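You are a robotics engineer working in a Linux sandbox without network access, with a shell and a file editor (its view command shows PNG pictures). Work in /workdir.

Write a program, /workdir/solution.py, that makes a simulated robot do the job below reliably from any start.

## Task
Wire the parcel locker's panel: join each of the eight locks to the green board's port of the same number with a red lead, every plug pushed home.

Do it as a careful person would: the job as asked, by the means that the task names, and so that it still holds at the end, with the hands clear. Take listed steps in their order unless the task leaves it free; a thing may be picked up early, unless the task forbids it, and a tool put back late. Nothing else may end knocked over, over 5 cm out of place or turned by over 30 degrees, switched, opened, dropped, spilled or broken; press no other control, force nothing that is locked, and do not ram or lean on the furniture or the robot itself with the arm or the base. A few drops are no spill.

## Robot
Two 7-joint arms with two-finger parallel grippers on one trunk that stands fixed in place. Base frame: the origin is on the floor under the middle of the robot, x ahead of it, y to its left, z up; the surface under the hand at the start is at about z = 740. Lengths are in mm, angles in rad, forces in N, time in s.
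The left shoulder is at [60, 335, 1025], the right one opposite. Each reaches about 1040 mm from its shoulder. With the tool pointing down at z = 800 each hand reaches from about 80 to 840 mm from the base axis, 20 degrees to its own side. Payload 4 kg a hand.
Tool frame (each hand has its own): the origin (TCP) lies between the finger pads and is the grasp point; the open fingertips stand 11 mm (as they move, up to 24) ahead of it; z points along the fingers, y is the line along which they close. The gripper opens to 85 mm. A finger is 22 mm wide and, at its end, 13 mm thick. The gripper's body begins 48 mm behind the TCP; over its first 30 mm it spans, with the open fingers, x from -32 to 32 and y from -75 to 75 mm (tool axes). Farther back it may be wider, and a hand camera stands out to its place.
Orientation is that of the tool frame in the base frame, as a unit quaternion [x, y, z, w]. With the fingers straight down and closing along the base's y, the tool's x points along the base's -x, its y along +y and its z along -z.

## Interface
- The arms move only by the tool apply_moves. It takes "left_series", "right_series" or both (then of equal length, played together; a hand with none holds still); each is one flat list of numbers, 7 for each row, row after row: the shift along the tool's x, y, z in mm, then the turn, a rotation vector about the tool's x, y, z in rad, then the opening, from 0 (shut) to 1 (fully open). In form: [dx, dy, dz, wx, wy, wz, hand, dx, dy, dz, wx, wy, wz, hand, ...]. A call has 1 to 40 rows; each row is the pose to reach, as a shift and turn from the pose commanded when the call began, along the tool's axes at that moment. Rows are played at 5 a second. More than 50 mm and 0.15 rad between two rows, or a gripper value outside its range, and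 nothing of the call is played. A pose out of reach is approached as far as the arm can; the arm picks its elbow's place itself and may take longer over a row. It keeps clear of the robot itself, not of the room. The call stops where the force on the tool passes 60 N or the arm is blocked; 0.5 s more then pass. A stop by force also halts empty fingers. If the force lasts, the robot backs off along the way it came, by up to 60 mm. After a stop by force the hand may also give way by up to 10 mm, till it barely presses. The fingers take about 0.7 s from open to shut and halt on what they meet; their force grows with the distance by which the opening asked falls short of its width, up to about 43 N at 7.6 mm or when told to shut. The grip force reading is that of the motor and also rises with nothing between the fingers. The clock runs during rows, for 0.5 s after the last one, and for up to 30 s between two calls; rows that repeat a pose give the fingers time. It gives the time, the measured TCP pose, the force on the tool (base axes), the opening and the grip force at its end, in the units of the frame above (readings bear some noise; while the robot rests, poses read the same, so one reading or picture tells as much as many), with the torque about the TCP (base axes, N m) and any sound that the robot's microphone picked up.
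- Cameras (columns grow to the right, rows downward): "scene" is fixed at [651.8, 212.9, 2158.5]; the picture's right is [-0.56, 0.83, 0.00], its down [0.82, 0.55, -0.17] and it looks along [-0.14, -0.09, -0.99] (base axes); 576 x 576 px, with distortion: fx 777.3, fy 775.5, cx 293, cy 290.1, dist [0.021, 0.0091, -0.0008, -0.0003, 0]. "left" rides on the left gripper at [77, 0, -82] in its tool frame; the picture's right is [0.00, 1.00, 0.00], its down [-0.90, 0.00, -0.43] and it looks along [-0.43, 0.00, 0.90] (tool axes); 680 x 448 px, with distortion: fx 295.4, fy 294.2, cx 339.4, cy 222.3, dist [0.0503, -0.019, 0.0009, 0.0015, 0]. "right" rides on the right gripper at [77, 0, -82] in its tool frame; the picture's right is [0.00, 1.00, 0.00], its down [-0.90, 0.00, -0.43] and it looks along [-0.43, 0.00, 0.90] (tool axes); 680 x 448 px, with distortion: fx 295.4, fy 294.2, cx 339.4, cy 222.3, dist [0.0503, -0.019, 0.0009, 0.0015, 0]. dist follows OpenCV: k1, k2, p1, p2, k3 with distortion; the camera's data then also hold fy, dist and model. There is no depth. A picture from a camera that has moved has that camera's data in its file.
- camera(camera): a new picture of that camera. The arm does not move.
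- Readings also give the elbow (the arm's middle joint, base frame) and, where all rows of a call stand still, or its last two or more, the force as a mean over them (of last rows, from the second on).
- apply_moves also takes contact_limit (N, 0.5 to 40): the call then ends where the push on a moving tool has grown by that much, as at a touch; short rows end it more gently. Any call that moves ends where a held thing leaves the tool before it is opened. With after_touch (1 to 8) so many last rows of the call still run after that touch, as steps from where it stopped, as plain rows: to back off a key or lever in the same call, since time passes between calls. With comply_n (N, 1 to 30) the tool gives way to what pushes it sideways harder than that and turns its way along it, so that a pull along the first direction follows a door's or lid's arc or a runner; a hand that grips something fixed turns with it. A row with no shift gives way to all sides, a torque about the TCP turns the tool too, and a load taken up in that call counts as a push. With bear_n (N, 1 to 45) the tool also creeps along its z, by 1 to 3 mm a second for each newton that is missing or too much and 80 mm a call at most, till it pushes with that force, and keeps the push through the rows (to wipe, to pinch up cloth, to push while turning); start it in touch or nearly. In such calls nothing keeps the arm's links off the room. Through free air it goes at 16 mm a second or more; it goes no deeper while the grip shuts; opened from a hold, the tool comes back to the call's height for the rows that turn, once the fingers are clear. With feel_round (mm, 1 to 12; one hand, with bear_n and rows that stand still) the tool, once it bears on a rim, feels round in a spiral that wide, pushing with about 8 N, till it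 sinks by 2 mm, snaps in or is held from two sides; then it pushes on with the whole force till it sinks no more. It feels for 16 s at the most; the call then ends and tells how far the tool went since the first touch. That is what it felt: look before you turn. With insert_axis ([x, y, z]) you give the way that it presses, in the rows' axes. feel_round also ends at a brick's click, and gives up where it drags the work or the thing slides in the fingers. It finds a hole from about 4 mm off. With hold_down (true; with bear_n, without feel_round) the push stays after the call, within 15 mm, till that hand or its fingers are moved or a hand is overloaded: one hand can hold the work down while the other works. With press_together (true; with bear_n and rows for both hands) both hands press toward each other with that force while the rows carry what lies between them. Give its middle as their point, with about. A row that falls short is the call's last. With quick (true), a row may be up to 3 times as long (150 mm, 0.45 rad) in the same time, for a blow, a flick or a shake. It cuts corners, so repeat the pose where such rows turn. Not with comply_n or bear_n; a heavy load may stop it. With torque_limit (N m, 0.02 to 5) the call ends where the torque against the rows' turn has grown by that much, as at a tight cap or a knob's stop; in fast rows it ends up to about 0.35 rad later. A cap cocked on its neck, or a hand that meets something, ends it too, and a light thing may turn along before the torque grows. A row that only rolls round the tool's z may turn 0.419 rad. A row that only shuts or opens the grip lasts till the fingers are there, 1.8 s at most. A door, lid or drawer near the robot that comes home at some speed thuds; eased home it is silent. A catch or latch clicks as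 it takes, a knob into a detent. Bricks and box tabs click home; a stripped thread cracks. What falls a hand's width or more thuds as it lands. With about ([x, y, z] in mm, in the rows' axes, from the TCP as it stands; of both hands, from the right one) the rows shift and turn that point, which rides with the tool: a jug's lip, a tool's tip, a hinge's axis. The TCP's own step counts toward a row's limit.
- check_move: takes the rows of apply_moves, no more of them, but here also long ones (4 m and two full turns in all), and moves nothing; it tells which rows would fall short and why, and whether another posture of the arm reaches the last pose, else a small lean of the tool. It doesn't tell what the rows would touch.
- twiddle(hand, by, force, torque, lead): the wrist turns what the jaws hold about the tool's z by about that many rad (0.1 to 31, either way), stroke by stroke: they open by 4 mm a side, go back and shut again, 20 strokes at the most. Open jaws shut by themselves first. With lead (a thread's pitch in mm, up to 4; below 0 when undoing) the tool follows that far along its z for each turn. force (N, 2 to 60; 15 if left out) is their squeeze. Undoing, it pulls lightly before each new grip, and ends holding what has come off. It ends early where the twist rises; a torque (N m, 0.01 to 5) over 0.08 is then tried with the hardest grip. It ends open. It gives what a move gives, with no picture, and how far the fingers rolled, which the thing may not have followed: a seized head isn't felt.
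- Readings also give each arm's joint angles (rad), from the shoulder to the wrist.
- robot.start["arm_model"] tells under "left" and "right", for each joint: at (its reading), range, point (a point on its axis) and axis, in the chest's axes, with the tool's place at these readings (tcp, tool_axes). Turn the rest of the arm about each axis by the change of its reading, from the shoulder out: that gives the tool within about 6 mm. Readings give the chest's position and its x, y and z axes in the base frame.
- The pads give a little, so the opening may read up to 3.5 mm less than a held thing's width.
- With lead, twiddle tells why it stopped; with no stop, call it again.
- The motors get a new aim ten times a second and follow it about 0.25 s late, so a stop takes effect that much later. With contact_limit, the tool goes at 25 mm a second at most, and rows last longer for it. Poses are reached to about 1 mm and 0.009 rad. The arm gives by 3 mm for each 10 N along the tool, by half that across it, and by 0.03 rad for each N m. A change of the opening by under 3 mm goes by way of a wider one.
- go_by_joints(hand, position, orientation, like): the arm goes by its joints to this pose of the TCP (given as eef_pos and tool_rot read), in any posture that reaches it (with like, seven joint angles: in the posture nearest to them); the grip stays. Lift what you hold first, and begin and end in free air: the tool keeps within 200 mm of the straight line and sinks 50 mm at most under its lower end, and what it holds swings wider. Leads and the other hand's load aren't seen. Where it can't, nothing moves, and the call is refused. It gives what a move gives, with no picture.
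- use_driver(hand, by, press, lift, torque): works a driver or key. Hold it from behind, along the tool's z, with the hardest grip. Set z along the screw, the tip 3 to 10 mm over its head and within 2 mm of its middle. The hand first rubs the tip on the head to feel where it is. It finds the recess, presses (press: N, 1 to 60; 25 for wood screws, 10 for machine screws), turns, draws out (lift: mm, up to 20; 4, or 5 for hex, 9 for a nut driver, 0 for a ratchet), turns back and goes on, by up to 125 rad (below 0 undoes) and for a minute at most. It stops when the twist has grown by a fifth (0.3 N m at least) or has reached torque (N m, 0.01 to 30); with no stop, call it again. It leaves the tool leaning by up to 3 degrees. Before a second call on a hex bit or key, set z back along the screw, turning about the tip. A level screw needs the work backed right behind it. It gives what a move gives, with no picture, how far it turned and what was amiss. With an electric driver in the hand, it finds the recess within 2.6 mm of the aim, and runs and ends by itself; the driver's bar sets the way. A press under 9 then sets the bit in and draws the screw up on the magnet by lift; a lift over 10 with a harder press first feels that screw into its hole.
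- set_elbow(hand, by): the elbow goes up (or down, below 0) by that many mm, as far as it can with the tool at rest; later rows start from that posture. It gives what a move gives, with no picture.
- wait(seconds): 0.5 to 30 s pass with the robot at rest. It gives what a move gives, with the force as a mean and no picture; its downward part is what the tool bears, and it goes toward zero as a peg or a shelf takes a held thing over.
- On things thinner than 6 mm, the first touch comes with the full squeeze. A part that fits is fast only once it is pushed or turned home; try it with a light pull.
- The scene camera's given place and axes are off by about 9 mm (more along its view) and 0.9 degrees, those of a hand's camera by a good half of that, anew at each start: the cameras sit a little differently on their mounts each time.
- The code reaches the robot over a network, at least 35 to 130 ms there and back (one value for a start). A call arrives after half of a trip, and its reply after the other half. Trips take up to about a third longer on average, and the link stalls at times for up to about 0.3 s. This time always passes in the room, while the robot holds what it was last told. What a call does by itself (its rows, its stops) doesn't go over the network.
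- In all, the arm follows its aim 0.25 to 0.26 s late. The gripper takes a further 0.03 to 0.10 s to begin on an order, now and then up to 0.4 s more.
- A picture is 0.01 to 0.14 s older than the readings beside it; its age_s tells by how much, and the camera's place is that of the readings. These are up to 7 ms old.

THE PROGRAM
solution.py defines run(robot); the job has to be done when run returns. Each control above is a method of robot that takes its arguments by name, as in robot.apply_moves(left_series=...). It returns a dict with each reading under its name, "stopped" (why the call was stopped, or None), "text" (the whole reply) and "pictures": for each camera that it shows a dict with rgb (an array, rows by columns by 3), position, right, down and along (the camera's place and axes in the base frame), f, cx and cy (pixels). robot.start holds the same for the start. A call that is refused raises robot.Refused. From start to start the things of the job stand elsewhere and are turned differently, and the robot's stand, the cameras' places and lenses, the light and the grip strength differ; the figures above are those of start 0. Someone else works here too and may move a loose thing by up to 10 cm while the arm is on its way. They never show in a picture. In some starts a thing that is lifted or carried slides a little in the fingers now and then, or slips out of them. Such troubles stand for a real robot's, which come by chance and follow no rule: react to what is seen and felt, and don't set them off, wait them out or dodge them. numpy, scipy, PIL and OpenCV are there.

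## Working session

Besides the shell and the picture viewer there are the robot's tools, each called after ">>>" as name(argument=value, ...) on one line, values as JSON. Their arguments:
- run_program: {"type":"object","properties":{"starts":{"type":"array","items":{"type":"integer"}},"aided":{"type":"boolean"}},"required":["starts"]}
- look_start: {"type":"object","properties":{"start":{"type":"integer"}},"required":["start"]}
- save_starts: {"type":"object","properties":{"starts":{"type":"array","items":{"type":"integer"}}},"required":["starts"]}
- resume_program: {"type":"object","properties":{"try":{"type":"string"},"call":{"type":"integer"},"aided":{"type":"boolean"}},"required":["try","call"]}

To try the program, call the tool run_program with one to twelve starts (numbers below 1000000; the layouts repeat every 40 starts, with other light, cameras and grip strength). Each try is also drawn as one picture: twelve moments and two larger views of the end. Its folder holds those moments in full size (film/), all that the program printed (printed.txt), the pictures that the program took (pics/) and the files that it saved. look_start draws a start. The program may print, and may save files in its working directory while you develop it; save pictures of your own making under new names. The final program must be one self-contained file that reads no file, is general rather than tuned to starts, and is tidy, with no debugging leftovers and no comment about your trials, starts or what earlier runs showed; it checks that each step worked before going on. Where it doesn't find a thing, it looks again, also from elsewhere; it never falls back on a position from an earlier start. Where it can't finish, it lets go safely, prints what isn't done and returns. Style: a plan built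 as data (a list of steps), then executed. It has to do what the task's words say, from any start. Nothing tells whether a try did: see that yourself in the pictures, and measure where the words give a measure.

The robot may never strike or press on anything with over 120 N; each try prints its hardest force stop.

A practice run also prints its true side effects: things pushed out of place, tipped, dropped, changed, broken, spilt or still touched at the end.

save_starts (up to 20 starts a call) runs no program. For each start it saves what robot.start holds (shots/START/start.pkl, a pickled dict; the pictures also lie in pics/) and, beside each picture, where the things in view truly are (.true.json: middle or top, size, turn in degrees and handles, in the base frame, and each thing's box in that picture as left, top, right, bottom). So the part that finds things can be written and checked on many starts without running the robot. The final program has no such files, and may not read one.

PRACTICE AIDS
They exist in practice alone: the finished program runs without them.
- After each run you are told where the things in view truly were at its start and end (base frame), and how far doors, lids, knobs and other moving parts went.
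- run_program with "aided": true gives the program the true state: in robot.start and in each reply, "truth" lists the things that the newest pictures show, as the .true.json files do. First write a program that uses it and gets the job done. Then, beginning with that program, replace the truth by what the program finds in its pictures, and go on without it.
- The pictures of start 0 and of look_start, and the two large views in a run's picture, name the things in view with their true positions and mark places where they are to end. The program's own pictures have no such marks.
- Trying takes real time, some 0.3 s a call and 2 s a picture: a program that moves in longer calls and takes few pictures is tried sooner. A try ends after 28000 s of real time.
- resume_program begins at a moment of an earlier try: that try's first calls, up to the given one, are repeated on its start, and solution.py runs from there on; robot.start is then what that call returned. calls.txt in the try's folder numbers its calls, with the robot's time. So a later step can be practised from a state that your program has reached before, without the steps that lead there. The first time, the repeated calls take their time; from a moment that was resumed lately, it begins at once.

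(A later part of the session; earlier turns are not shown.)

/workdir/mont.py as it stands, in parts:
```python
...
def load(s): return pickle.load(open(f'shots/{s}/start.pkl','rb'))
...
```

View /workdir/v/s0_right.png

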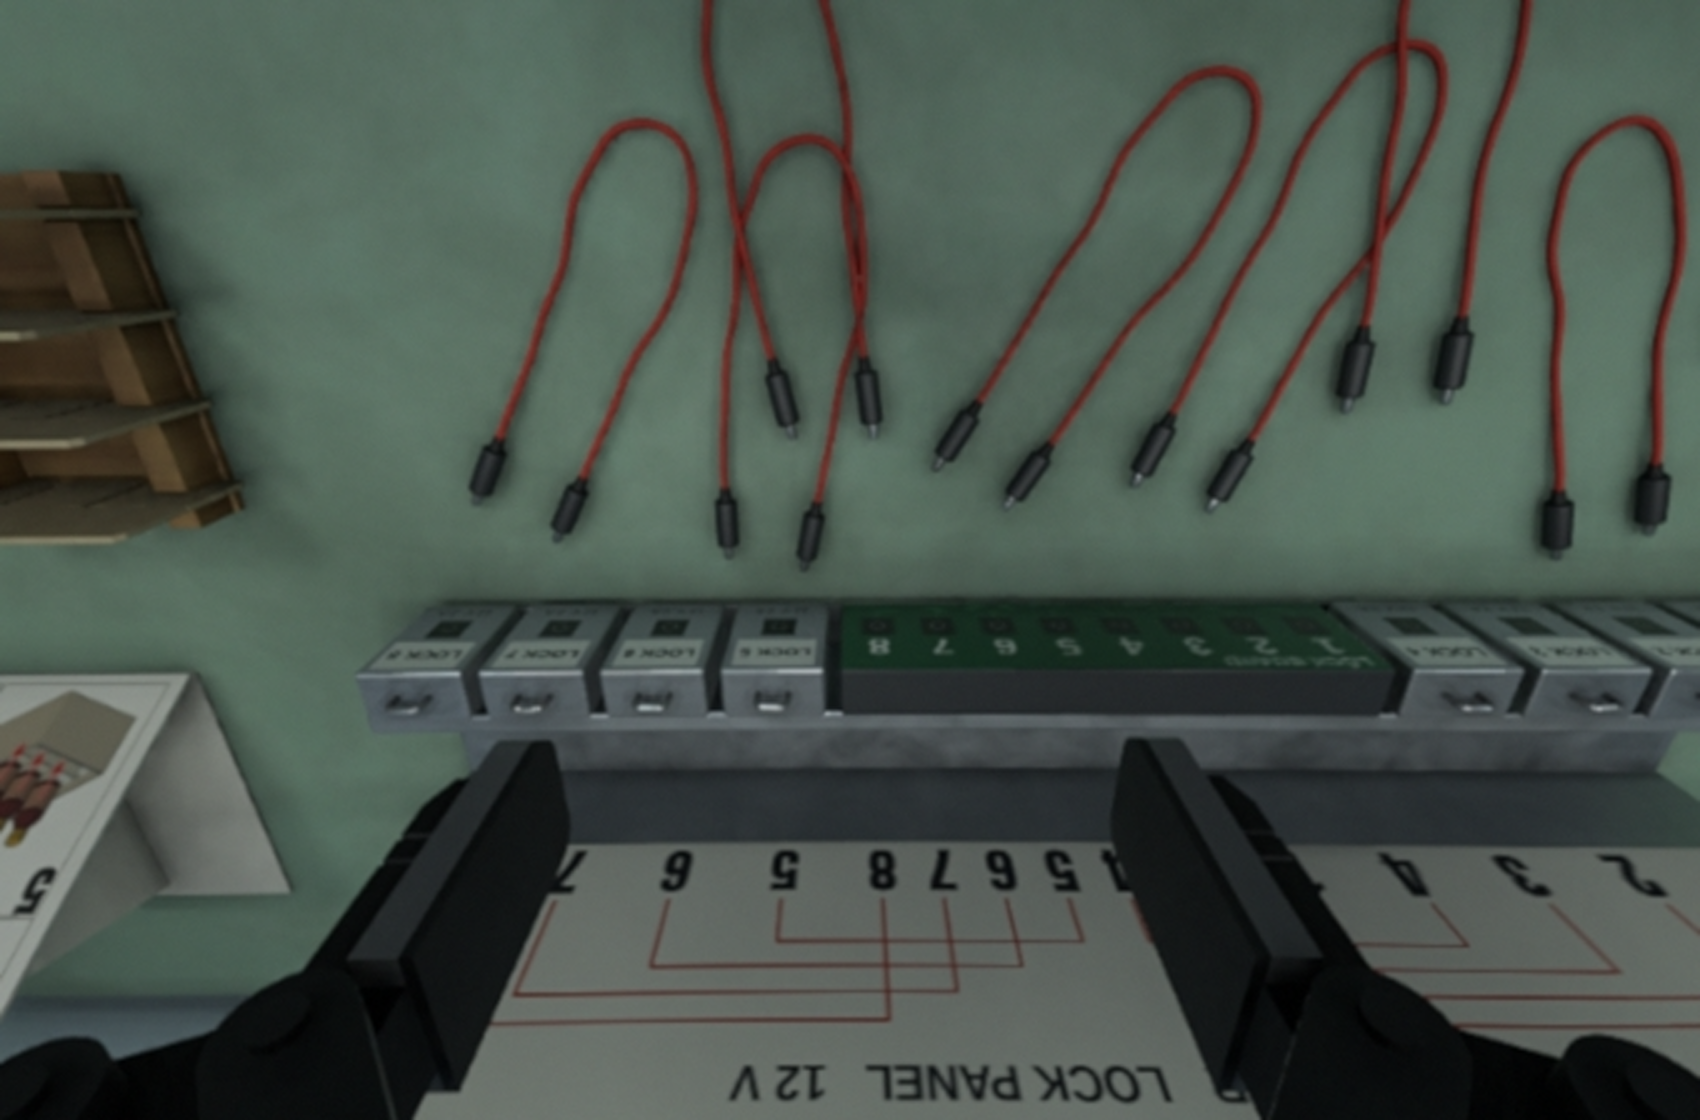

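View /workdir/v/scene0.png

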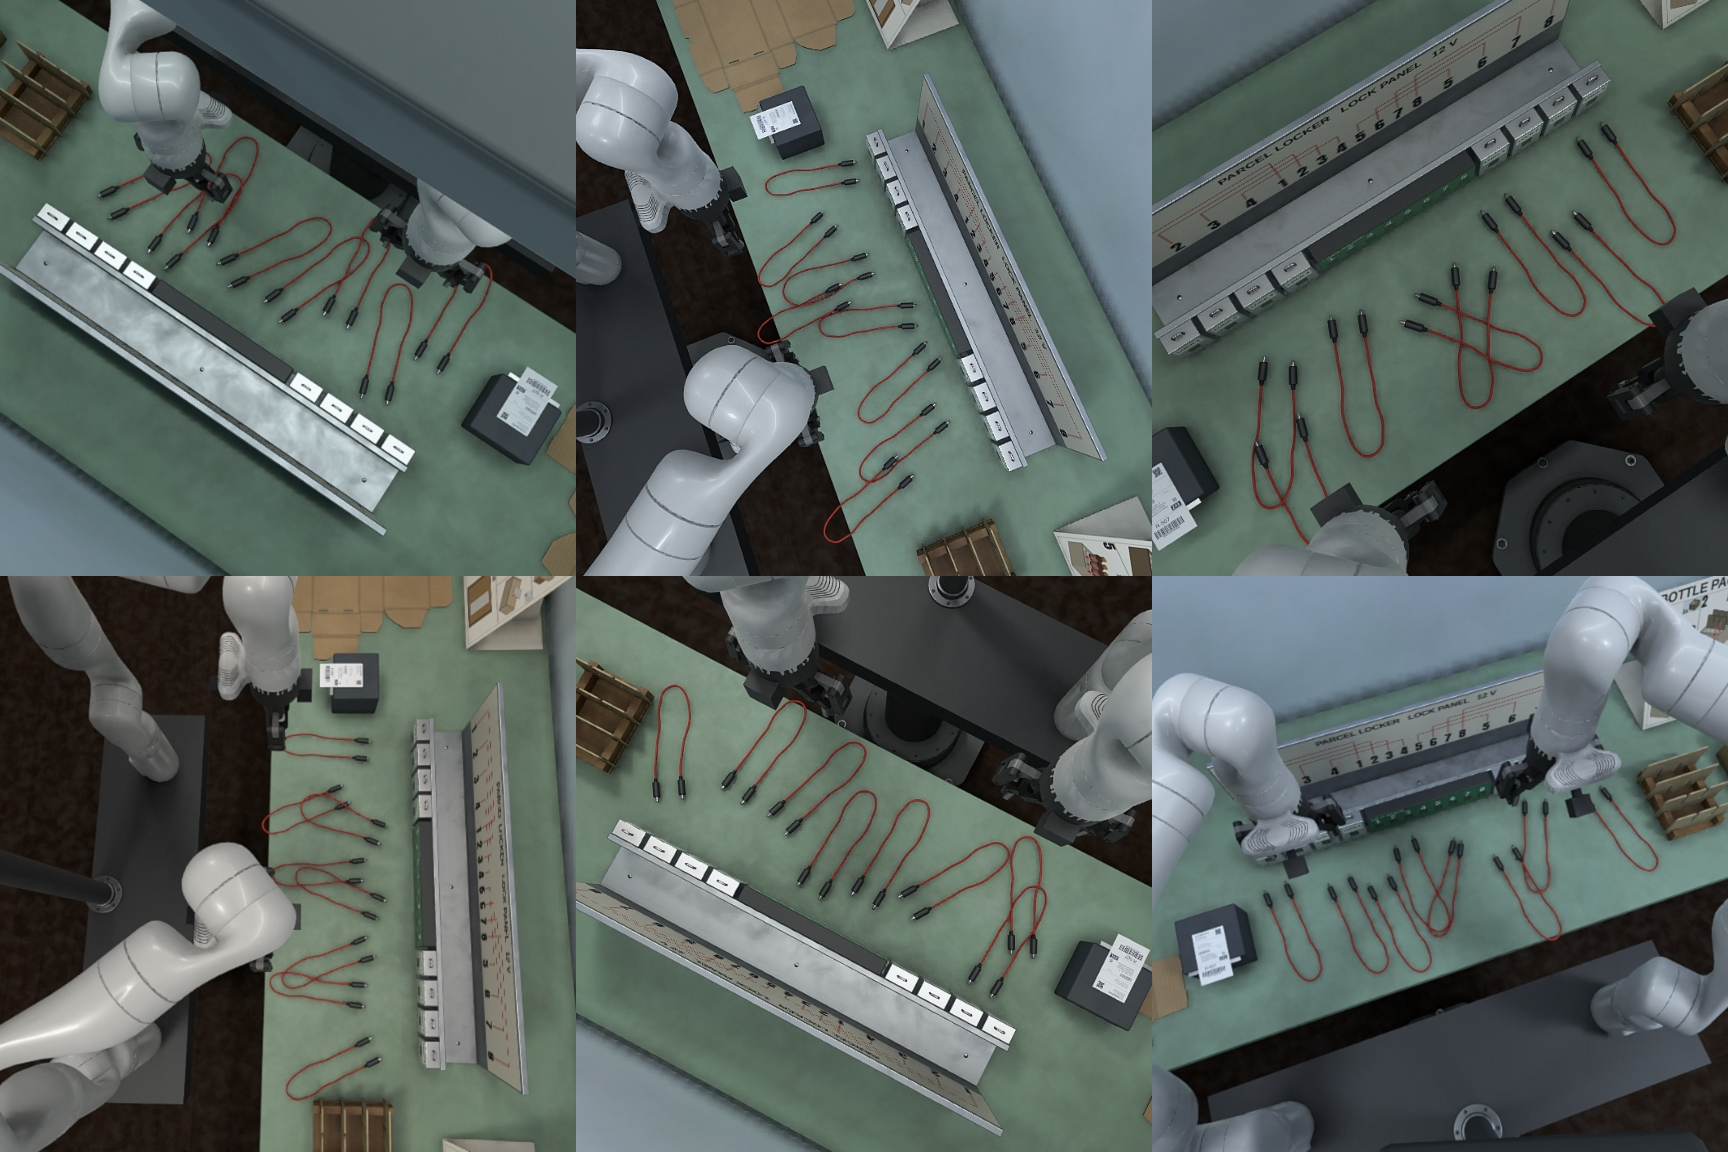

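View /workdir/v/scene1.png

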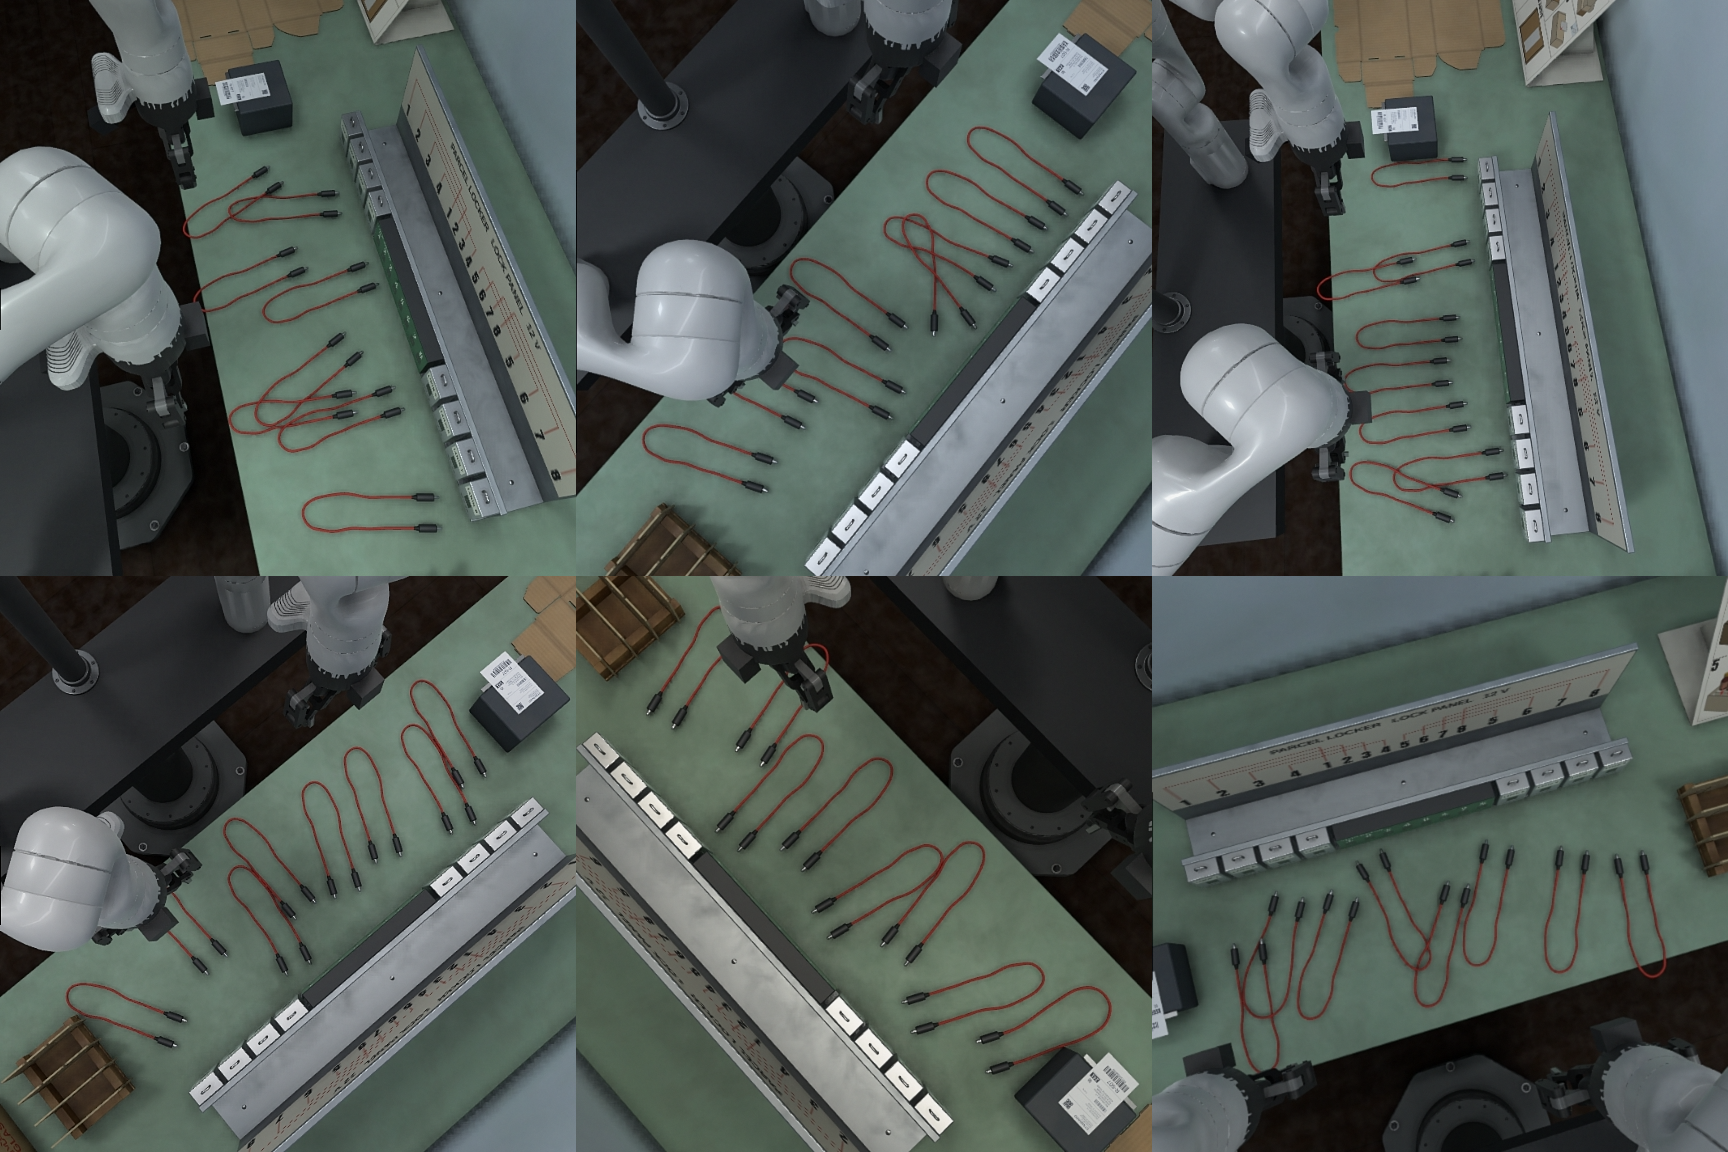

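```bash
cd /workdir; cat > a.py <<'E'
import json,pickle,numpy as np
for s in range(30):
    st=pickle.load(open(f'shots/{s}/start.pkl','rb'))
    names=set(); pl={}
    for c in ['scene','left','right']:
        for t in json.load(open(f'shots/{s}/pics/000_{c}.true.json'))['things']:
            names.add(t['name'])
            if t['name']=='barrel plug': pl[tuple(t['centre'])]=t['yaw']
    P=np.array(list(pl.keys())); Y=np.array(list(pl.values()))
    print(s,names if len(names)!=2 else '',len(pl),P.min(0),P.max(0),Y.min(),Y.max(),st['left_eef_pos'],st['right_eef_pos'],st['left_tool_rot'],st['chest position'],st['pictures']['left']['f'],st['pictures']['right']['f'],st['pictures']['left']['rgb'].shape)
E
python3 a.py
```

```text
0  10 [418. -46. 746.] [533. 386. 747.] -120.0 -71.0 [394.6, 236.3, 1183.3] [447.4, -105.7, 1062.4] [0.0, 1.0, 0.0, 0.0] [0.1, -0.0, 1024.9] 295.4 295.4 (448, 680, 3)
1  10 [540. -61. 746.] [678. 353. 746.] -109.0 -68.0 [425.9, 174.0, 1106.4] [443.9, -119.4, 1105.2] [0.0, 1.0, -0.001, 0.001] [-0.2, -0.1, 1024.8] 295.4 295.4 (448, 680, 3)
2  10 [544. -45. 746.] [651. 394. 747.] -131.0 -51.0 [388.8, 245.7, 1133.1] [369.7, -70.6, 1180.3] [0.0, 1.0, 0.0, 0.0] [-0.1, -0.2, 1024.7] 295.4 295.4 (448, 680, 3)
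3  10 [497. -41. 746.] [603. 396. 746.] -114.0 -67.0 [378.2, 261.4, 1117.9] [367.9, -77.8, 1135.9] [0.0, 1.0, 0.0, 0.0] [-0.0, 0.1, 1024.9] 295.4 295.4 (448, 680, 3)
4  10 [486.  14. 746.] [585. 450. 747.] -123.0 -63.0 [366.8, 277.3, 1167.2] [372.0, -55.3, 1141.1] [0.0, 1.0, 0.0, 0.0] [0.0, 0.1, 1024.9] 295.4 295.4 (448, 680, 3)
5  10 [ 449. -155.  746.] [524. 272. 746.] -122.0 -81.0 [443.9, 119.6, 1096.2] [390.5, -242.4, 1136.3] [0.0, 1.0, 0.0, 0.0] [-0.1, 0.1, 1024.9] 295.4 295.4 (448, 680, 3)
6  10 [553. -55. 746.] [691. 373. 746.] -100.0 -64.0 [415.6, 196.3, 1090.0] [356.0, -121.6, 1158.2] [0.0, 1.0, 0.0, 0.0] [-0.1, 0.1, 1024.8] 295.4 295.4 (448, 680, 3)
7  10 [502. -76. 746.] [590. 343. 747.] -88.0 76.0 [354.1, 126.8, 1180.5] [418.7, -189.9, 1109.0] [0.0, 1.0, 0.0, 0.0] [0.1, 0.0, 1024.7] 295.4 295.4 (448, 680, 3)
8  10 [ 453. -205.  746.] [591. 309. 747.] -95.0 -82.0 [370.9, 61.2, 1144.8] [363.4, -282.3, 1164.5] [0.0, 1.0, 0.0, 0.0] [-0.0, 0.1, 1024.7] 295.4 295.4 (448, 680, 3)
9  10 [555.  16. 746.] [637. 463. 746.] -115.0 -90.0 [395.9, 233.8, 1122.1] [447.6, -104.5, 1108.9] [0.0, 1.0, 0.0, 0.0] [-0.1, 0.1, 1024.7] 295.4 295.4 (448, 680, 3)
10  10 [ 559. -201.  746.] [624. 276. 746.] -116.0 -82.0 [356.8, 119.2, 1172.2] [462.0, -286.4, 1085.4] [0.0, 1.0, 0.0, 0.0] [-0.0, -0.0, 1024.7] 295.4 295.4 (448, 680, 3)
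11  10 [ 590. -119.  746.] [690. 292. 747.] -123.0 -75.0 [417.5, 192.1, 1152.7] [339.4, -162.5, 1184.3] [0.0, 1.0, 0.0, 0.0] [0.0, -0.1, 1024.8] 295.4 295.4 (448, 680, 3)
12  10 [ 596. -101.  746.] [683. 304. 747.] -100.0 -54.0 [424.3, 177.2, 1121.8] [398.0, -230.6, 1139.2] [-0.001, 1.0, 0.0, 0.0] [-0.2, -0.1, 1024.7] 295.4 295.4 (448, 680, 3)
13  10 [401. -70. 746.] [530. 346. 746.] -101.0 -66.0 [417.3, 193.1, 1087.7] [451.2, -89.4, 1062.5] [0.0, 1.0, 0.0, 0.0] [0.1, -0.1, 1024.6] 295.4 295.4 (448, 680, 3)
14  10 [447.  40. 746.] [584. 381. 749.] -120.0 -78.0 [443.9, 313.8, 1085.1] [435.1, -148.5, 1094.3] [-0.001, 1.0, 0.0, 0.0] [-0.1, 0.0, 1024.7] 295.4 295.4 (448, 680, 3)
15  10 [ 471. -151.  746.] [555. 304. 746.] -114.0 -88.0 [425.0, 175.2, 1110.7] [407.6, -212.8, 1129.3] [0.0, 1.0, 0.0, 0.0] [0.1, 0.1, 1024.9] 295.4 295.4 (448, 680, 3)
16  10 [560.  20. 746.] [677. 425. 747.] -97.0 -60.0 [501.0, 400.8, 1094.8] [367.9, -77.3, 1172.1] [0.0, 1.0, 0.0, 0.0] [-0.1, -0.1, 1024.8] 295.4 295.4 (448, 680, 3)
17  10 [453. -25. 746.] [581. 291. 746.] -113.0 -77.0 [474.0, 266.0, 1089.6] [445.4, -112.9, 1132.7] [-0.001, 1.0, 0.0, 0.001] [-0.1, 0.0, 1024.7] 295.4 295.4 (448, 680, 3)
18  10 [408. -87. 746.] [500. 357. 747.] -114.0 -63.0 [335.8, 169.2, 1179.2] [427.4, -169.6, 1106.6] [0.0, 1.0, 0.0, 0.0] [0.1, 0.2, 1024.9] 295.4 295.4 (448, 680, 3)
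19  10 [563. -49. 746.] [683. 350. 746.] -122.0 -62.0 [419.0, 189.4, 1148.4] [443.7, -120.2, 1120.6] [0.0, 1.0, 0.0, 0.0] [-0.1, 0.0, 1024.8] 295.4 295.4 (448, 680, 3)
20  10 [ 568. -122.  746.] [673. 306. 747.] -109.0 -64.0 [432.5, 156.0, 1098.8] [400.1, -226.4, 1132.5] [-0.001, 1.0, -0.001, 0.001] [-0.1, -0.0, 1024.6] 295.4 295.4 (448, 680, 3)
21  10 [431. -97. 746.] [589. 276. 747.] -115.0 -81.0 [431.2, 159.4, 1122.6] [442.6, -124.9, 1115.0] [0.0, 1.0, 0.0, 0.0] [-0.1, 0.2, 1024.7] 295.4 295.4 (448, 680, 3)
22  10 [ 562. -202.  746.] [686. 280. 747.] -124.0 -75.0 [437.4, 141.6, 1086.9] [403.8, -220.2, 1165.8] [0.0, 1.0, 0.0, 0.0] [-0.1, 0.0, 1024.9] 295.4 295.4 (448, 680, 3)
23  10 [514. -69. 746.] [608. 333. 747.] -110.0 -79.0 [408.6, 210.8, 1162.9] [437.5, -141.0, 1098.9] [-0.001, 1.0, 0.0, 0.0] [0.0, -0.0, 1024.8] 295.4 295.4 (448, 680, 3)
24  10 [ 490. -103.  746.] [639. 316. 749.] -117.0 -56.0 [401.9, 223.1, 1155.9] [433.7, -153.0, 1094.1] [-0.001, 1.0, 0.0, 0.0] [-0.0, 0.0, 1024.8] 295.4 295.4 (448, 680, 3)
25  10 [ 528. -115.  746.] [641. 335. 746.] -106.0 -75.0 [351.7, 133.5, 1154.9] [354.7, -125.4, 1169.0] [0.0, 1.0, 0.0, 0.0] [-0.0, 0.2, 1025.0] 295.4 295.4 (448, 680, 3)
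26  10 [ 499. -135.  746.] [630. 274. 747.] -130.0 -52.0 [430.9, 160.1, 1083.4] [409.6, -208.5, 1170.8] [0.0, 1.0, 0.0, 0.0] [-0.0, -0.0, 1024.7] 295.4 295.4 (448, 680, 3)
27  10 [ 491. -108.  746.] [638. 289. 747.] -107.0 -53.0 [415.4, 197.8, 1093.6] [403.4, -221.0, 1159.8] [-0.001, 1.0, -0.001, 0.001] [-0.0, 0.1, 1024.8] 295.4 295.4 (448, 680, 3)
28  10 [484. -76. 746.] [627. 328. 746.] -104.0 -61.0 [353.9, 127.8, 1170.2] [441.8, -127.2, 1122.1] [0.0, 1.0, 0.0, 0.0] [-0.1, 0.0, 1024.7] 295.4 295.4 (448, 680, 3)
29  10 [486.   7. 746.] [559. 456. 746.] -121.0 -72.0 [379.3, 259.9, 1174.3] [362.4, -100.8, 1150.2] [0.0, 1.0, 0.0, 0.0] [-0.0, 0.0, 1024.8] 295.4 295.4 (448, 680, 3)
```

```bash
cd /workdir; cat > solution.py <<'E'
import numpy as np, pickle, time
from scipy.spatial.transform import Rotation as Rot
DOWN=np.array([[-1,0,0],[0,1,0],[0,0,-1.]])
def ori(yaw=0,tilt=0):
    return Rot.from_euler('z',yaw,degrees=True).as_matrix()@Rot.from_euler('y',-tilt,degrees=True).as_matrix()@DOWN
class S: pass
def pose(r,h): return np.array(r[h+'_eef_pos']),Rot.from_quat(r[h+'_tool_rot']).as_matrix()
def move(robot,h,p,R,g,**k):
    p0,R0=pose(S.r,h)
    d=R0.T@(np.array(p)-p0); w=Rot.from_matrix(R0.T@R).as_rotvec()
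    n=int(max(1,np.ceil(np.linalg.norm(d)/40),np.ceil(np.linalg.norm(w)/0.13)))
    rows=[]
    for i in range(1,n+1): rows+=list(d*i/n)+list(w*i/n)+[g]
    t=time.time()
    S.r=robot.apply_moves(**{h+'_series':[float(x) for x in rows]},**k)
    print('move',p,n,'real',round(time.time()-t,2),list(S.r['pictures'].keys()));print(S.r['text'])
def run(robot):
    S.r=robot.start; log=[]
    def snap(h):
        t=time.time(); r=robot.camera(camera=h); print('snap',time.time()-t, r.keys()); log.append(r)
    for h,views in [('right',[([480,-100,900],0,30),([520,-150,850],0,40),([520,0,850],0,40),([520,100,850],0,40),([480,-46,800],-30,0)]),]:
        for p,yaw,tilt in views:
            move(robot,h,p,ori(yaw,tilt),1.0); snap(h)
    move(robot,'right',[400,-300,1000],ori(0,0),0.3); snap('right')
    for p,yaw,tilt in [([480,200,900],0,30),([520,300,850],0,40),([520,150,850],0,40)]:
        move(robot,'left',p,ori(yaw,tilt),1.0); snap('left')
    pickle.dump(log,open('log.pkl','wb'))
E
```

```text
(no output)
```

>>> run_program(starts=[0])

```text
start 0: the program ran to its end; ended at 20 s after 18 calls; force stops 0; side effects: none; picture: runs/003_start0/film.png
truly, at the start (base frame, mm): lock lead middle [304.0, 359.0, 743.0]; barrel plug middle [418.0, 386.0, 746.0], turned -88.0 degrees; barrel plug middle [420.0, 339.0, 746.0], turned -88.0 degrees; lock lead middle [416.0, 275.0, 743.0]; barrel plug middle [518.0, 335.0, 746.0], turned -71.0 degrees; barrel plug middle [533.0, 290.0, 746.0], turned -71.0 degrees; lock lead middle [329.0, 166.0, 744.0]; barrel plug middle [441.0, 204.0, 746.0], turned -82.0 degrees; barrel plug middle [445.0, 156.0, 747.0], turned -85.0 degrees; lock lead middle [386.0, 121.0, 743.0]; barrel plug middle [502.0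, 105.0, 746.0], turned -109.0 degrees; barrel plug middle [487.0, 61.0, 746.0], turned -109.0 degrees; lock lead middle [390.0, 31.0, 743.0]; barrel plug middle [501.0, -6.0, 746.0], turned -120.0 degrees; barrel plug middle [478.0, -46.0, 746.0], turned -120.0 degrees; lock lead middle [343.0, -133.0, 744.0]
truly, at the end (base frame, mm): lock lead middle [304.0, 359.0, 743.0]; barrel plug middle [418.0, 386.0, 746.0], turned -88.0 degrees; barrel plug middle [420.0, 339.0, 746.0], turned -88.0 degrees; lock lead middle [416.0, 275.0, 743.0]; barrel plug middle [518.0, 335.0, 746.0], turned -71.0 degrees; barrel plug middle [533.0, 290.0, 746.0], turned -71.0 degrees; lock lead middle [329.0, 166.0, 744.0]; barrel plug middle [441.0, 204.0, 746.0], turned -82.0 degrees; lock lead middle [386.0, 121.0, 743.0]; barrel plug middle [502.0, 105.0, 746.0], turned -109.0 degrees; barrel plug middle [487.0, 61.0, 746.0], turned -109.0 degrees; lock lead middle [390.0, 31.0, 743.0]; barrel plug middle [501.0, -6.0, 746.0], turned -120.0 degrees; barrel plug middle [478.0, -46.0, 746.0], turned -120.0 degrees; lock lead middle [343.0, -133.0, 744.0]; barrel plug middle [457.0, -94.0, 746.0], turned -82.0 degrees
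0.0]
left_moment: [-0.01, -0.01, 0.01]
left_opening: 85.4
left_grasp_force: 0.2
left_joint angles: [0.613, 0.283, 0.195, 2.262, 0.897, 0.202, 1.852]
left_elbow: [162.5, 266.8, 1427.6]
right_eef_pos: [400.0, -301.7, 1004.3]
right_tool_rot: [0.003, 1.0, -0.001, -0.003]
right_wrist_force: [-0.1, 0.9, 0.3]
right_moment: [0.0, 0.0, 0.01]
right_opening: 25.5
right_grasp_force: 0.1
right_joint angles: [-0.604, 0.209, -0.813, 1.838, 0.166, 1.169, 2.871]
right_elbow: [122.2, -382.2, 1436.1]
left joints allow a turn about the tool's z of: [1.571, -6.283]
chest position: [0.1, -0.0, 1024.9]
chest axes: [[1.0, 0.0, 0.0], [0.0, 1.0, 0.0], [0.0, 0.0, 1.0]]
snap 1.6364452838897705 dict_keys(['stopped', 'text', 'taken', 'pictures'])
move [520, 300, 850] 3 real 2.35 []
time: 17.8
left_eef_pos: [521.2, 300.5, 849.5]
left_tool_rot: [0.001, 0.939, -0.001, 0.344]
left_wrist_force: [-0.1, -0.4, 0.1]
left_moment: [0.02, -0.01, -0.03]
left_opening: 85.4
left_grasp_force: 0.0
left_joint angles: [0.754, 0.648, 0.906, 2.47, 0.684, -0.66, 2.262]
left_elbow: [254.3, 160.8, 1357.0]
right_eef_pos: [400.0, -301.8, 1004.3]
right_tool_rot: [0.003, 1.0, -0.001, -0.002]
right_wrist_force: [0.1, 1.0, -0.3]
right_moment: [-0.04, -0.05, 0.01]
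right_opening: 25.5
right_grasp_force: 0.0
right_joint angles: [-0.604, 0.209, -0.813, 1.838, 0.164, 1.168, 2.871]
right_elbow: [122.2, -382.2, 1436.1]
left joints allow a turn about the tool's z of: [1.745, -6.283]
chest position: [0.1, -0.0, 1024.9]
chest axes: [[1.0, 0.0, 0.0], [0.0, 1.0, 0.0], [0.0, 0.0, 1.0]]
snap 1.474586009979248 dict_keys(['stopped', 'text', 'taken', 'pictures'])
move [520, 150, 850] 4 real 2.06 []
time: 20.1
left_eef_pos: [520.2, 149.3, 851.9]
left_tool_rot: [0.001, 0.94, 0.001, 0.342]
left_wrist_force: [0.0, -0.1, -0.1]
left_moment: [0.04, -0.02, -0.01]
left_opening: 85.4
left_grasp_force: 0.0
left_joint angles: [1.215, 0.674, 0.86, 2.293, 0.403, -0.262, 2.087]
left_elbow: [160.5, 85.1, 1350.0]
right_eef_pos: [400.0, -301.8, 1004.3]
right_tool_rot: [0.003, 1.0, -0.001, -0.002]
right_wrist_force: [-0.3, 0.0, 0.3]
right_moment: [0.0, 0.02, -0.01]
right_opening: 25.5
right_grasp_force: 0.0
right_joint angles: [-0.604, 0.209, -0.813, 1.838, 0.164, 1.168, 2.871]
right_elbow: [122.2, -382.2, 1436.1]
left joints allow a turn about the tool's z of: [2.094, -6.283]
chest position: [0.1, -0.0, 1024.9]
chest axes: [[1.0, 0.0, 0.0], [0.0, 1.0, 0.0], [0.0, 0.0, 1.0]]
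snap 1.4801115989685059 dict_keys(['stopped', 'text', 'taken', 'pictures'])
```

```bash
cd /workdir; ls -R runs/003_start0 | head -60; grep -E "^move|^snap|eef_pos" runs/003_start0/printed.txt | head -60; cat runs/003_start0/calls.txt | cut -c1-200; python3 -c "
import pickle,cv2,numpy as np
L=pickle.load(open('runs/003_start0/log.pkl','rb'))
print(L[0]['text'],L[0]['taken'])
ims=[list(r['pictures'].values())[0]['rgb'][:,:,::-1] for r in L]
cv2.imwrite('v/a.png',np.vstack([np.hstack(ims[:3]),np.hstack(ims[3:6]),np.hstack(ims[6:9])]))
cv2.imwrite('v/b.png',cv2.resize(ims[2],None,fx=2.5,fy=2.5,interpolation=cv2.INTER_CUBIC))
"
```

```text
runs/003_start0:
calls.txt
film
film.png
log.pkl
pics
printed.txt
solution.py

runs/003_start0/film:
00_0s.png
01_0s.png
02_6s.png
03_6s.png
04_6s.png
05_13s.png
06_13s.png
07_18s.png
08_18s.png
09_18s.png
10_20s.png
11_20s.png

runs/003_start0/pics:
000_left.json
000_left.png
000_right.json
000_right.png
000_scene.json
000_scene.png
002_right.json
002_right.png
004_right.json
004_right.png
007_right.json
007_right.png
009_right.json
009_right.png
011_right.json
011_right.png
014_right.json
014_right.png
016_left.json
016_left.png
018_left.json
018_left.png
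021_left.json
021_left.png
move [480, -100, 900] 5 real 2.1 []
left_eef_pos: [394.7, 236.3, 1183.2]
right_eef_pos: [478.9, -99.2, 899.7]
snap 1.683117151260376 dict_keys(['stopped', 'text', 'taken', 'pictures'])
move [520, -150, 850] 3 real 1.93 []
left_eef_pos: [394.6, 236.3, 1183.3]
right_eef_pos: [520.3, -150.7, 851.4]
snap 1.7761869430541992 dict_keys(['stopped', 'text', 'taken', 'pictures'])
move [520, 0, 850] 4 real 1.3 []
left_eef_pos: [394.6, 236.2, 1183.3]
right_eef_pos: [521.7, -1.8, 849.0]
snap 1.9227139949798584 dict_keys(['stopped', 'text', 'taken', 'pictures'])
move [520, 100, 850] 3 real 1.29 []
left_eef_pos: [394.6, 236.5, 1183.3]
right_eef_pos: [518.5, 100.8, 850.8]
snap 1.6715922355651855 dict_keys(['stopped', 'text', 'taken', 'pictures'])
move [480, -46, 800] 7 real 2.2 []
left_eef_pos: [394.6, 236.3, 1183.3]
right_eef_pos: [480.6, -45.0, 799.6]
snap 1.552610158920288 dict_keys(['stopped', 'text', 'taken', 'pictures'])
move [400, -300, 1000] 9 real 2.91 []
left_eef_pos: [394.6, 236.2, 1183.3]
right_eef_pos: [399.6, -301.0, 1004.4]
snap 2.086178779602051 dict_keys(['stopped', 'text', 'taken', 'pictures'])
move [480, 200, 900] 8 real 2.84 []
left_eef_pos: [478.7, 200.2, 900.2]
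right_eef_pos: [400.0, -301.7, 1004.3]
snap 1.6364452838897705 dict_keys(['stopped', 'text', 'taken', 'pictures'])
move [520, 300, 850] 3 real 2.35 []
left_eef_pos: [521.2, 300.5, 849.5]
right_eef_pos: [400.0, -301.8, 1004.3]
snap 1.474586009979248 dict_keys(['stopped', 'text', 'taken', 'pictures'])
move [520, 150, 850] 4 real 2.06 []
left_eef_pos: [520.2, 149.3, 851.9]
right_eef_pos: [400.0, -301.8, 1004.3]
snap 1.4801115989685059 dict_keys(['stopped', 'text', 'taken', 'pictures'])
1 2.0 s apply_moves
2 2.1 s camera
3 4.5 s apply_moves
4 4.6 s camera
5 6.2 s apply_moves
6 6.3 s camera
7 7.7 s apply_moves
8 7.8 s camera
9 9.9 s apply_moves
10 10.1 s camera
11 12.8 s apply_moves
12 12.9 s camera
13 15.5 s apply_moves
14 15.7 s camera
15 17.8 s apply_moves
16 17.9 s camera
17 20.1 s apply_moves
18 20.3 s camera
taken 
```

View /workdir/v/a.png

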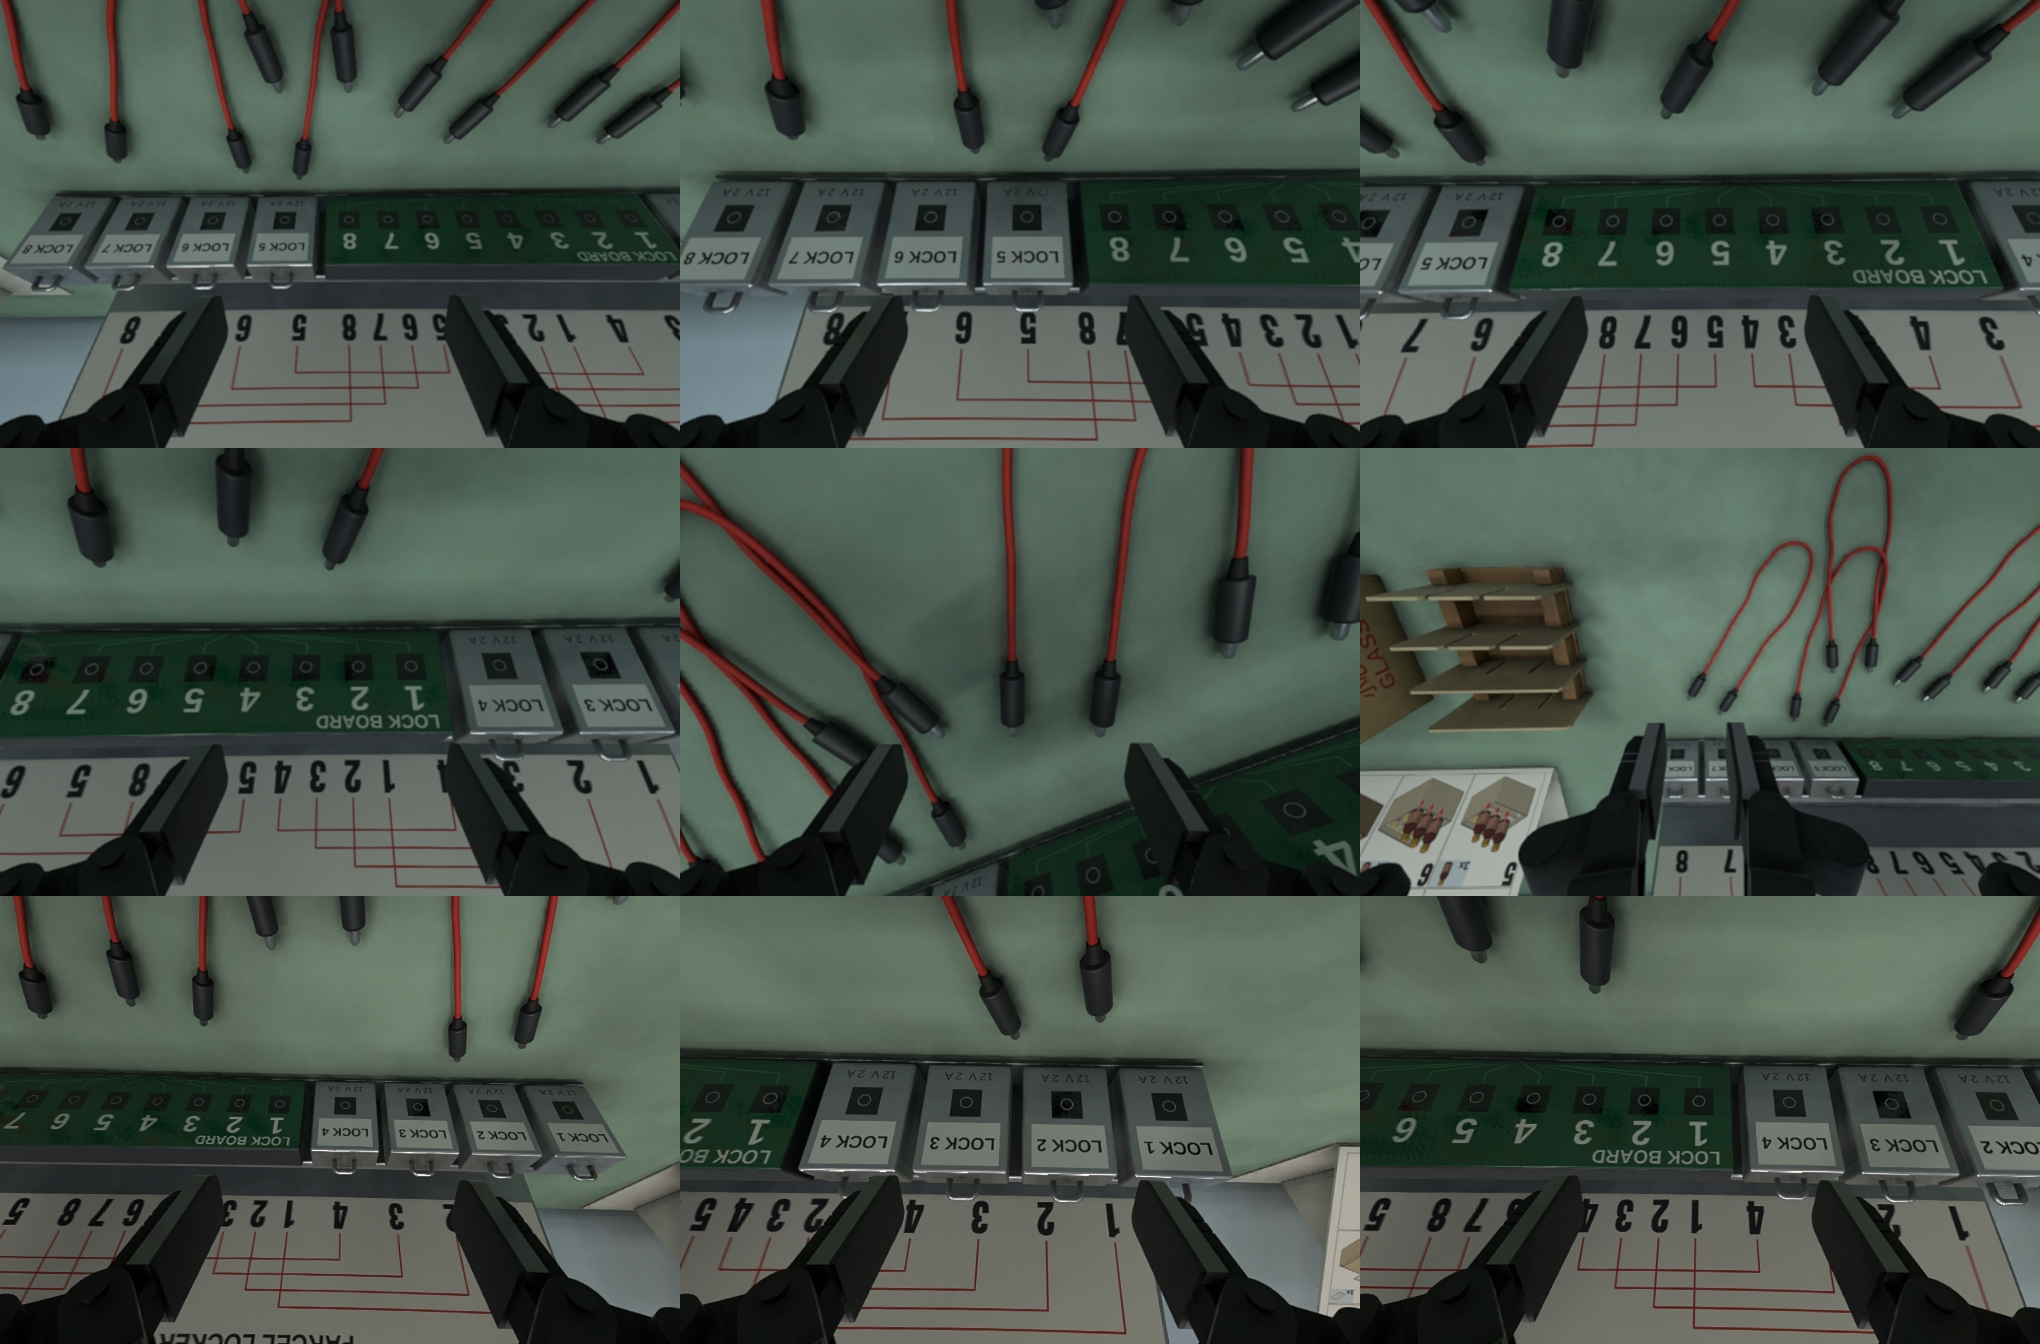

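View /workdir/v/b.png

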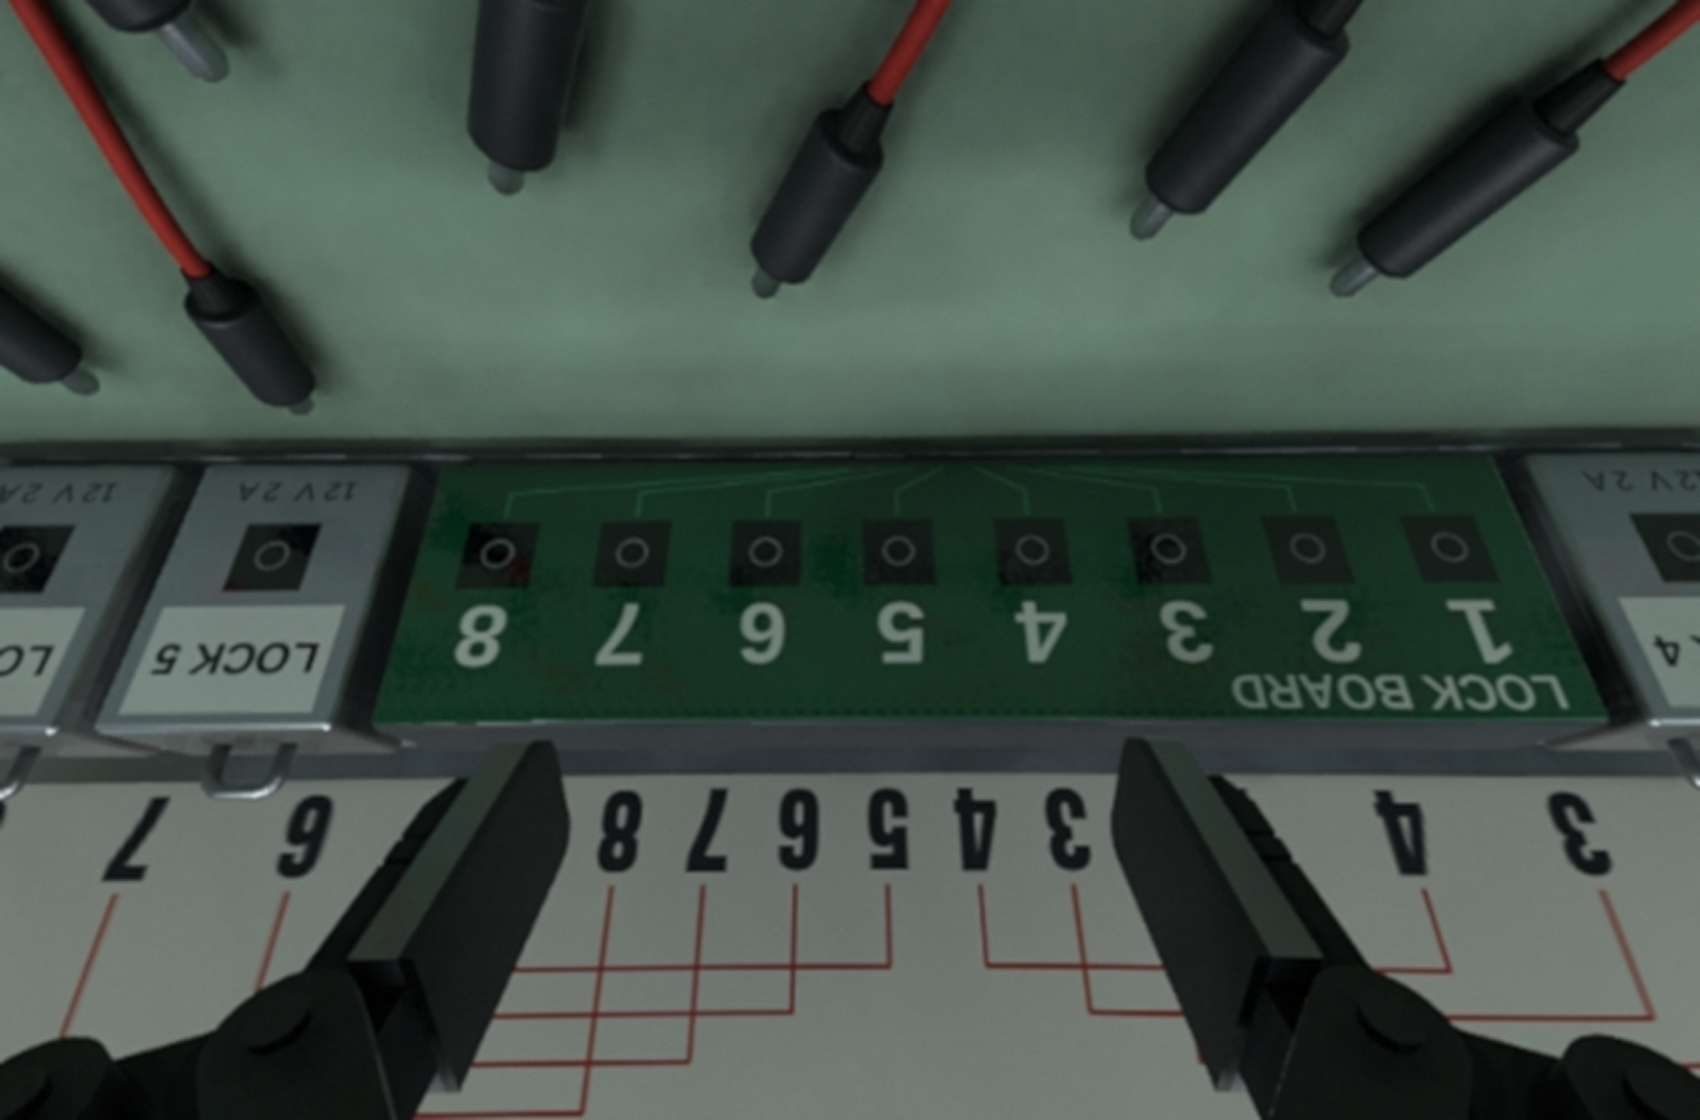

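```bash
cd /workdir; cat > geo.py <<'E'
import numpy as np, cv2, pickle
def K(p): return np.array([[p['f'],0,p['cx']],[0,p['fy'],p['cy']],[0,0,1.]])
def Rm(p):
    M=np.array([p['right'],p['down'],p['along']],float).T
    u,_,v=np.linalg.svd(M); return u@v
def rays(p,uv):
    n=cv2.undistortPoints(np.array(uv,float).reshape(-1,1,2),K(p),np.array(p['dist'],float)).reshape(-1,2)
    d=np.c_[n,np.ones(len(n))]@Rm(p).T
    return d/np.linalg.norm(d,axis=1)[:,None]
def proj(p,X):
    c=(np.array(X,float).reshape(-1,3)-p['position'])@Rm(p)
    x=c[:,0]/c[:,2];y=c[:,1]/c[:,2];k1,k2,p1,p2,k3=p['dist'];r=x*x+y*y
    s=1+k1*r+k2*r*r+k3*r**3
    return np.c_[p['f']*(x*s+2*p1*x*y+p2*(r+2*x*x))+p['cx'],p['fy']*(y*s+p1*(r+2*y*y)+2*p2*x*y)+p['cy']]
def tri(obs):
    A=np.zeros((3,3));b=np.zeros(3)
    for p,uv in obs:
        d=rays(p,uv)[0];M=np.eye(3)-np.outer(d,d);A+=M;b+=M@p['position']
    return np.linalg.solve(A,b)
E
python3 -c "
from geo import *
np.set_printoptions(precision=1,suppress=True)
L=[list(r['pictures'].values())[0] for r in pickle.load(open('runs/003_start0/log.pkl','rb'))]
o={'L8':[(0,(65,220)),(1,(54,217))],'L7':[(0,(139,220)),(1,(153,217))],'L6':[(0,(213,219)),(1,(251,217))],'L5':[(0,(286,219)),(1,(347,217)),(2,(109,222))],
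'P8':[(0,(349,219)),(1,(434,217)),(2,(198,221)),(3,(36,220))],'P7':[(0,(388,219)),(1,(490,217)),(2,(252,221)),(3,(92,220))],'P6':[(0,(427,219)),(1,(545,217)),(2,(305,221)),(3,(147,220))],
'P5':[(1,(602,216)),(2,(359,221)),(3,(201,219))],'P4':[(1,(659,216)),(2,(412,220)),(3,(254,219))],'P1':[(0,(631,217)),(2,(575,219)),(3,(411,218))],
'P1l':[(6,(280,208)),(7,(89,202)),(8,(339,205))],'L4':[(6,(345,209)),(7,(184,204)),(8,(429,206))],'L3':[(6,(418,211)),(7,(286,206)),(8,(532,208))],'L2':[(6,(492,212)),(7,(387,208)),(8,(637,210))],'L1':[(6,(567,214)),(7,(489,210))],
'boardtop8':[(1,(405,278)),(2,(145,283))],'lock5top':[(1,(394,282)),(2,(128,289))],
}
for k,v in o.items(): print(k,tri([(L[i],uv) for i,uv in v]))
"
```

```text
L8 [ 582.7 -331.4  782.6]
L7 [ 585.9 -272.5  780.7]
L6 [ 583.8 -208.5  781.4]
L5 [ 582.3 -145.7  782.3]
P8 [582.3 -90.4 782.1]
P7 [582.  -56.1 782.2]
P6 [582.3 -22.3 782.1]
P5 [581.8  12.1 781.9]
P4 [581.6  45.9 781.7]
P1 [582.5 147.8 780.9]
P1l [572.3 148.8 777.4]
L4 [573.2 204.6 777.9]
L3 [573.9 266.9 779.2]
L2 [575.  329.3 779.9]
L1 [583.  396.4 776. ]
boardtop8 [ 581.6 -112.6  821.8]
lock5top [ 579.3 -119.6  825.2]
```

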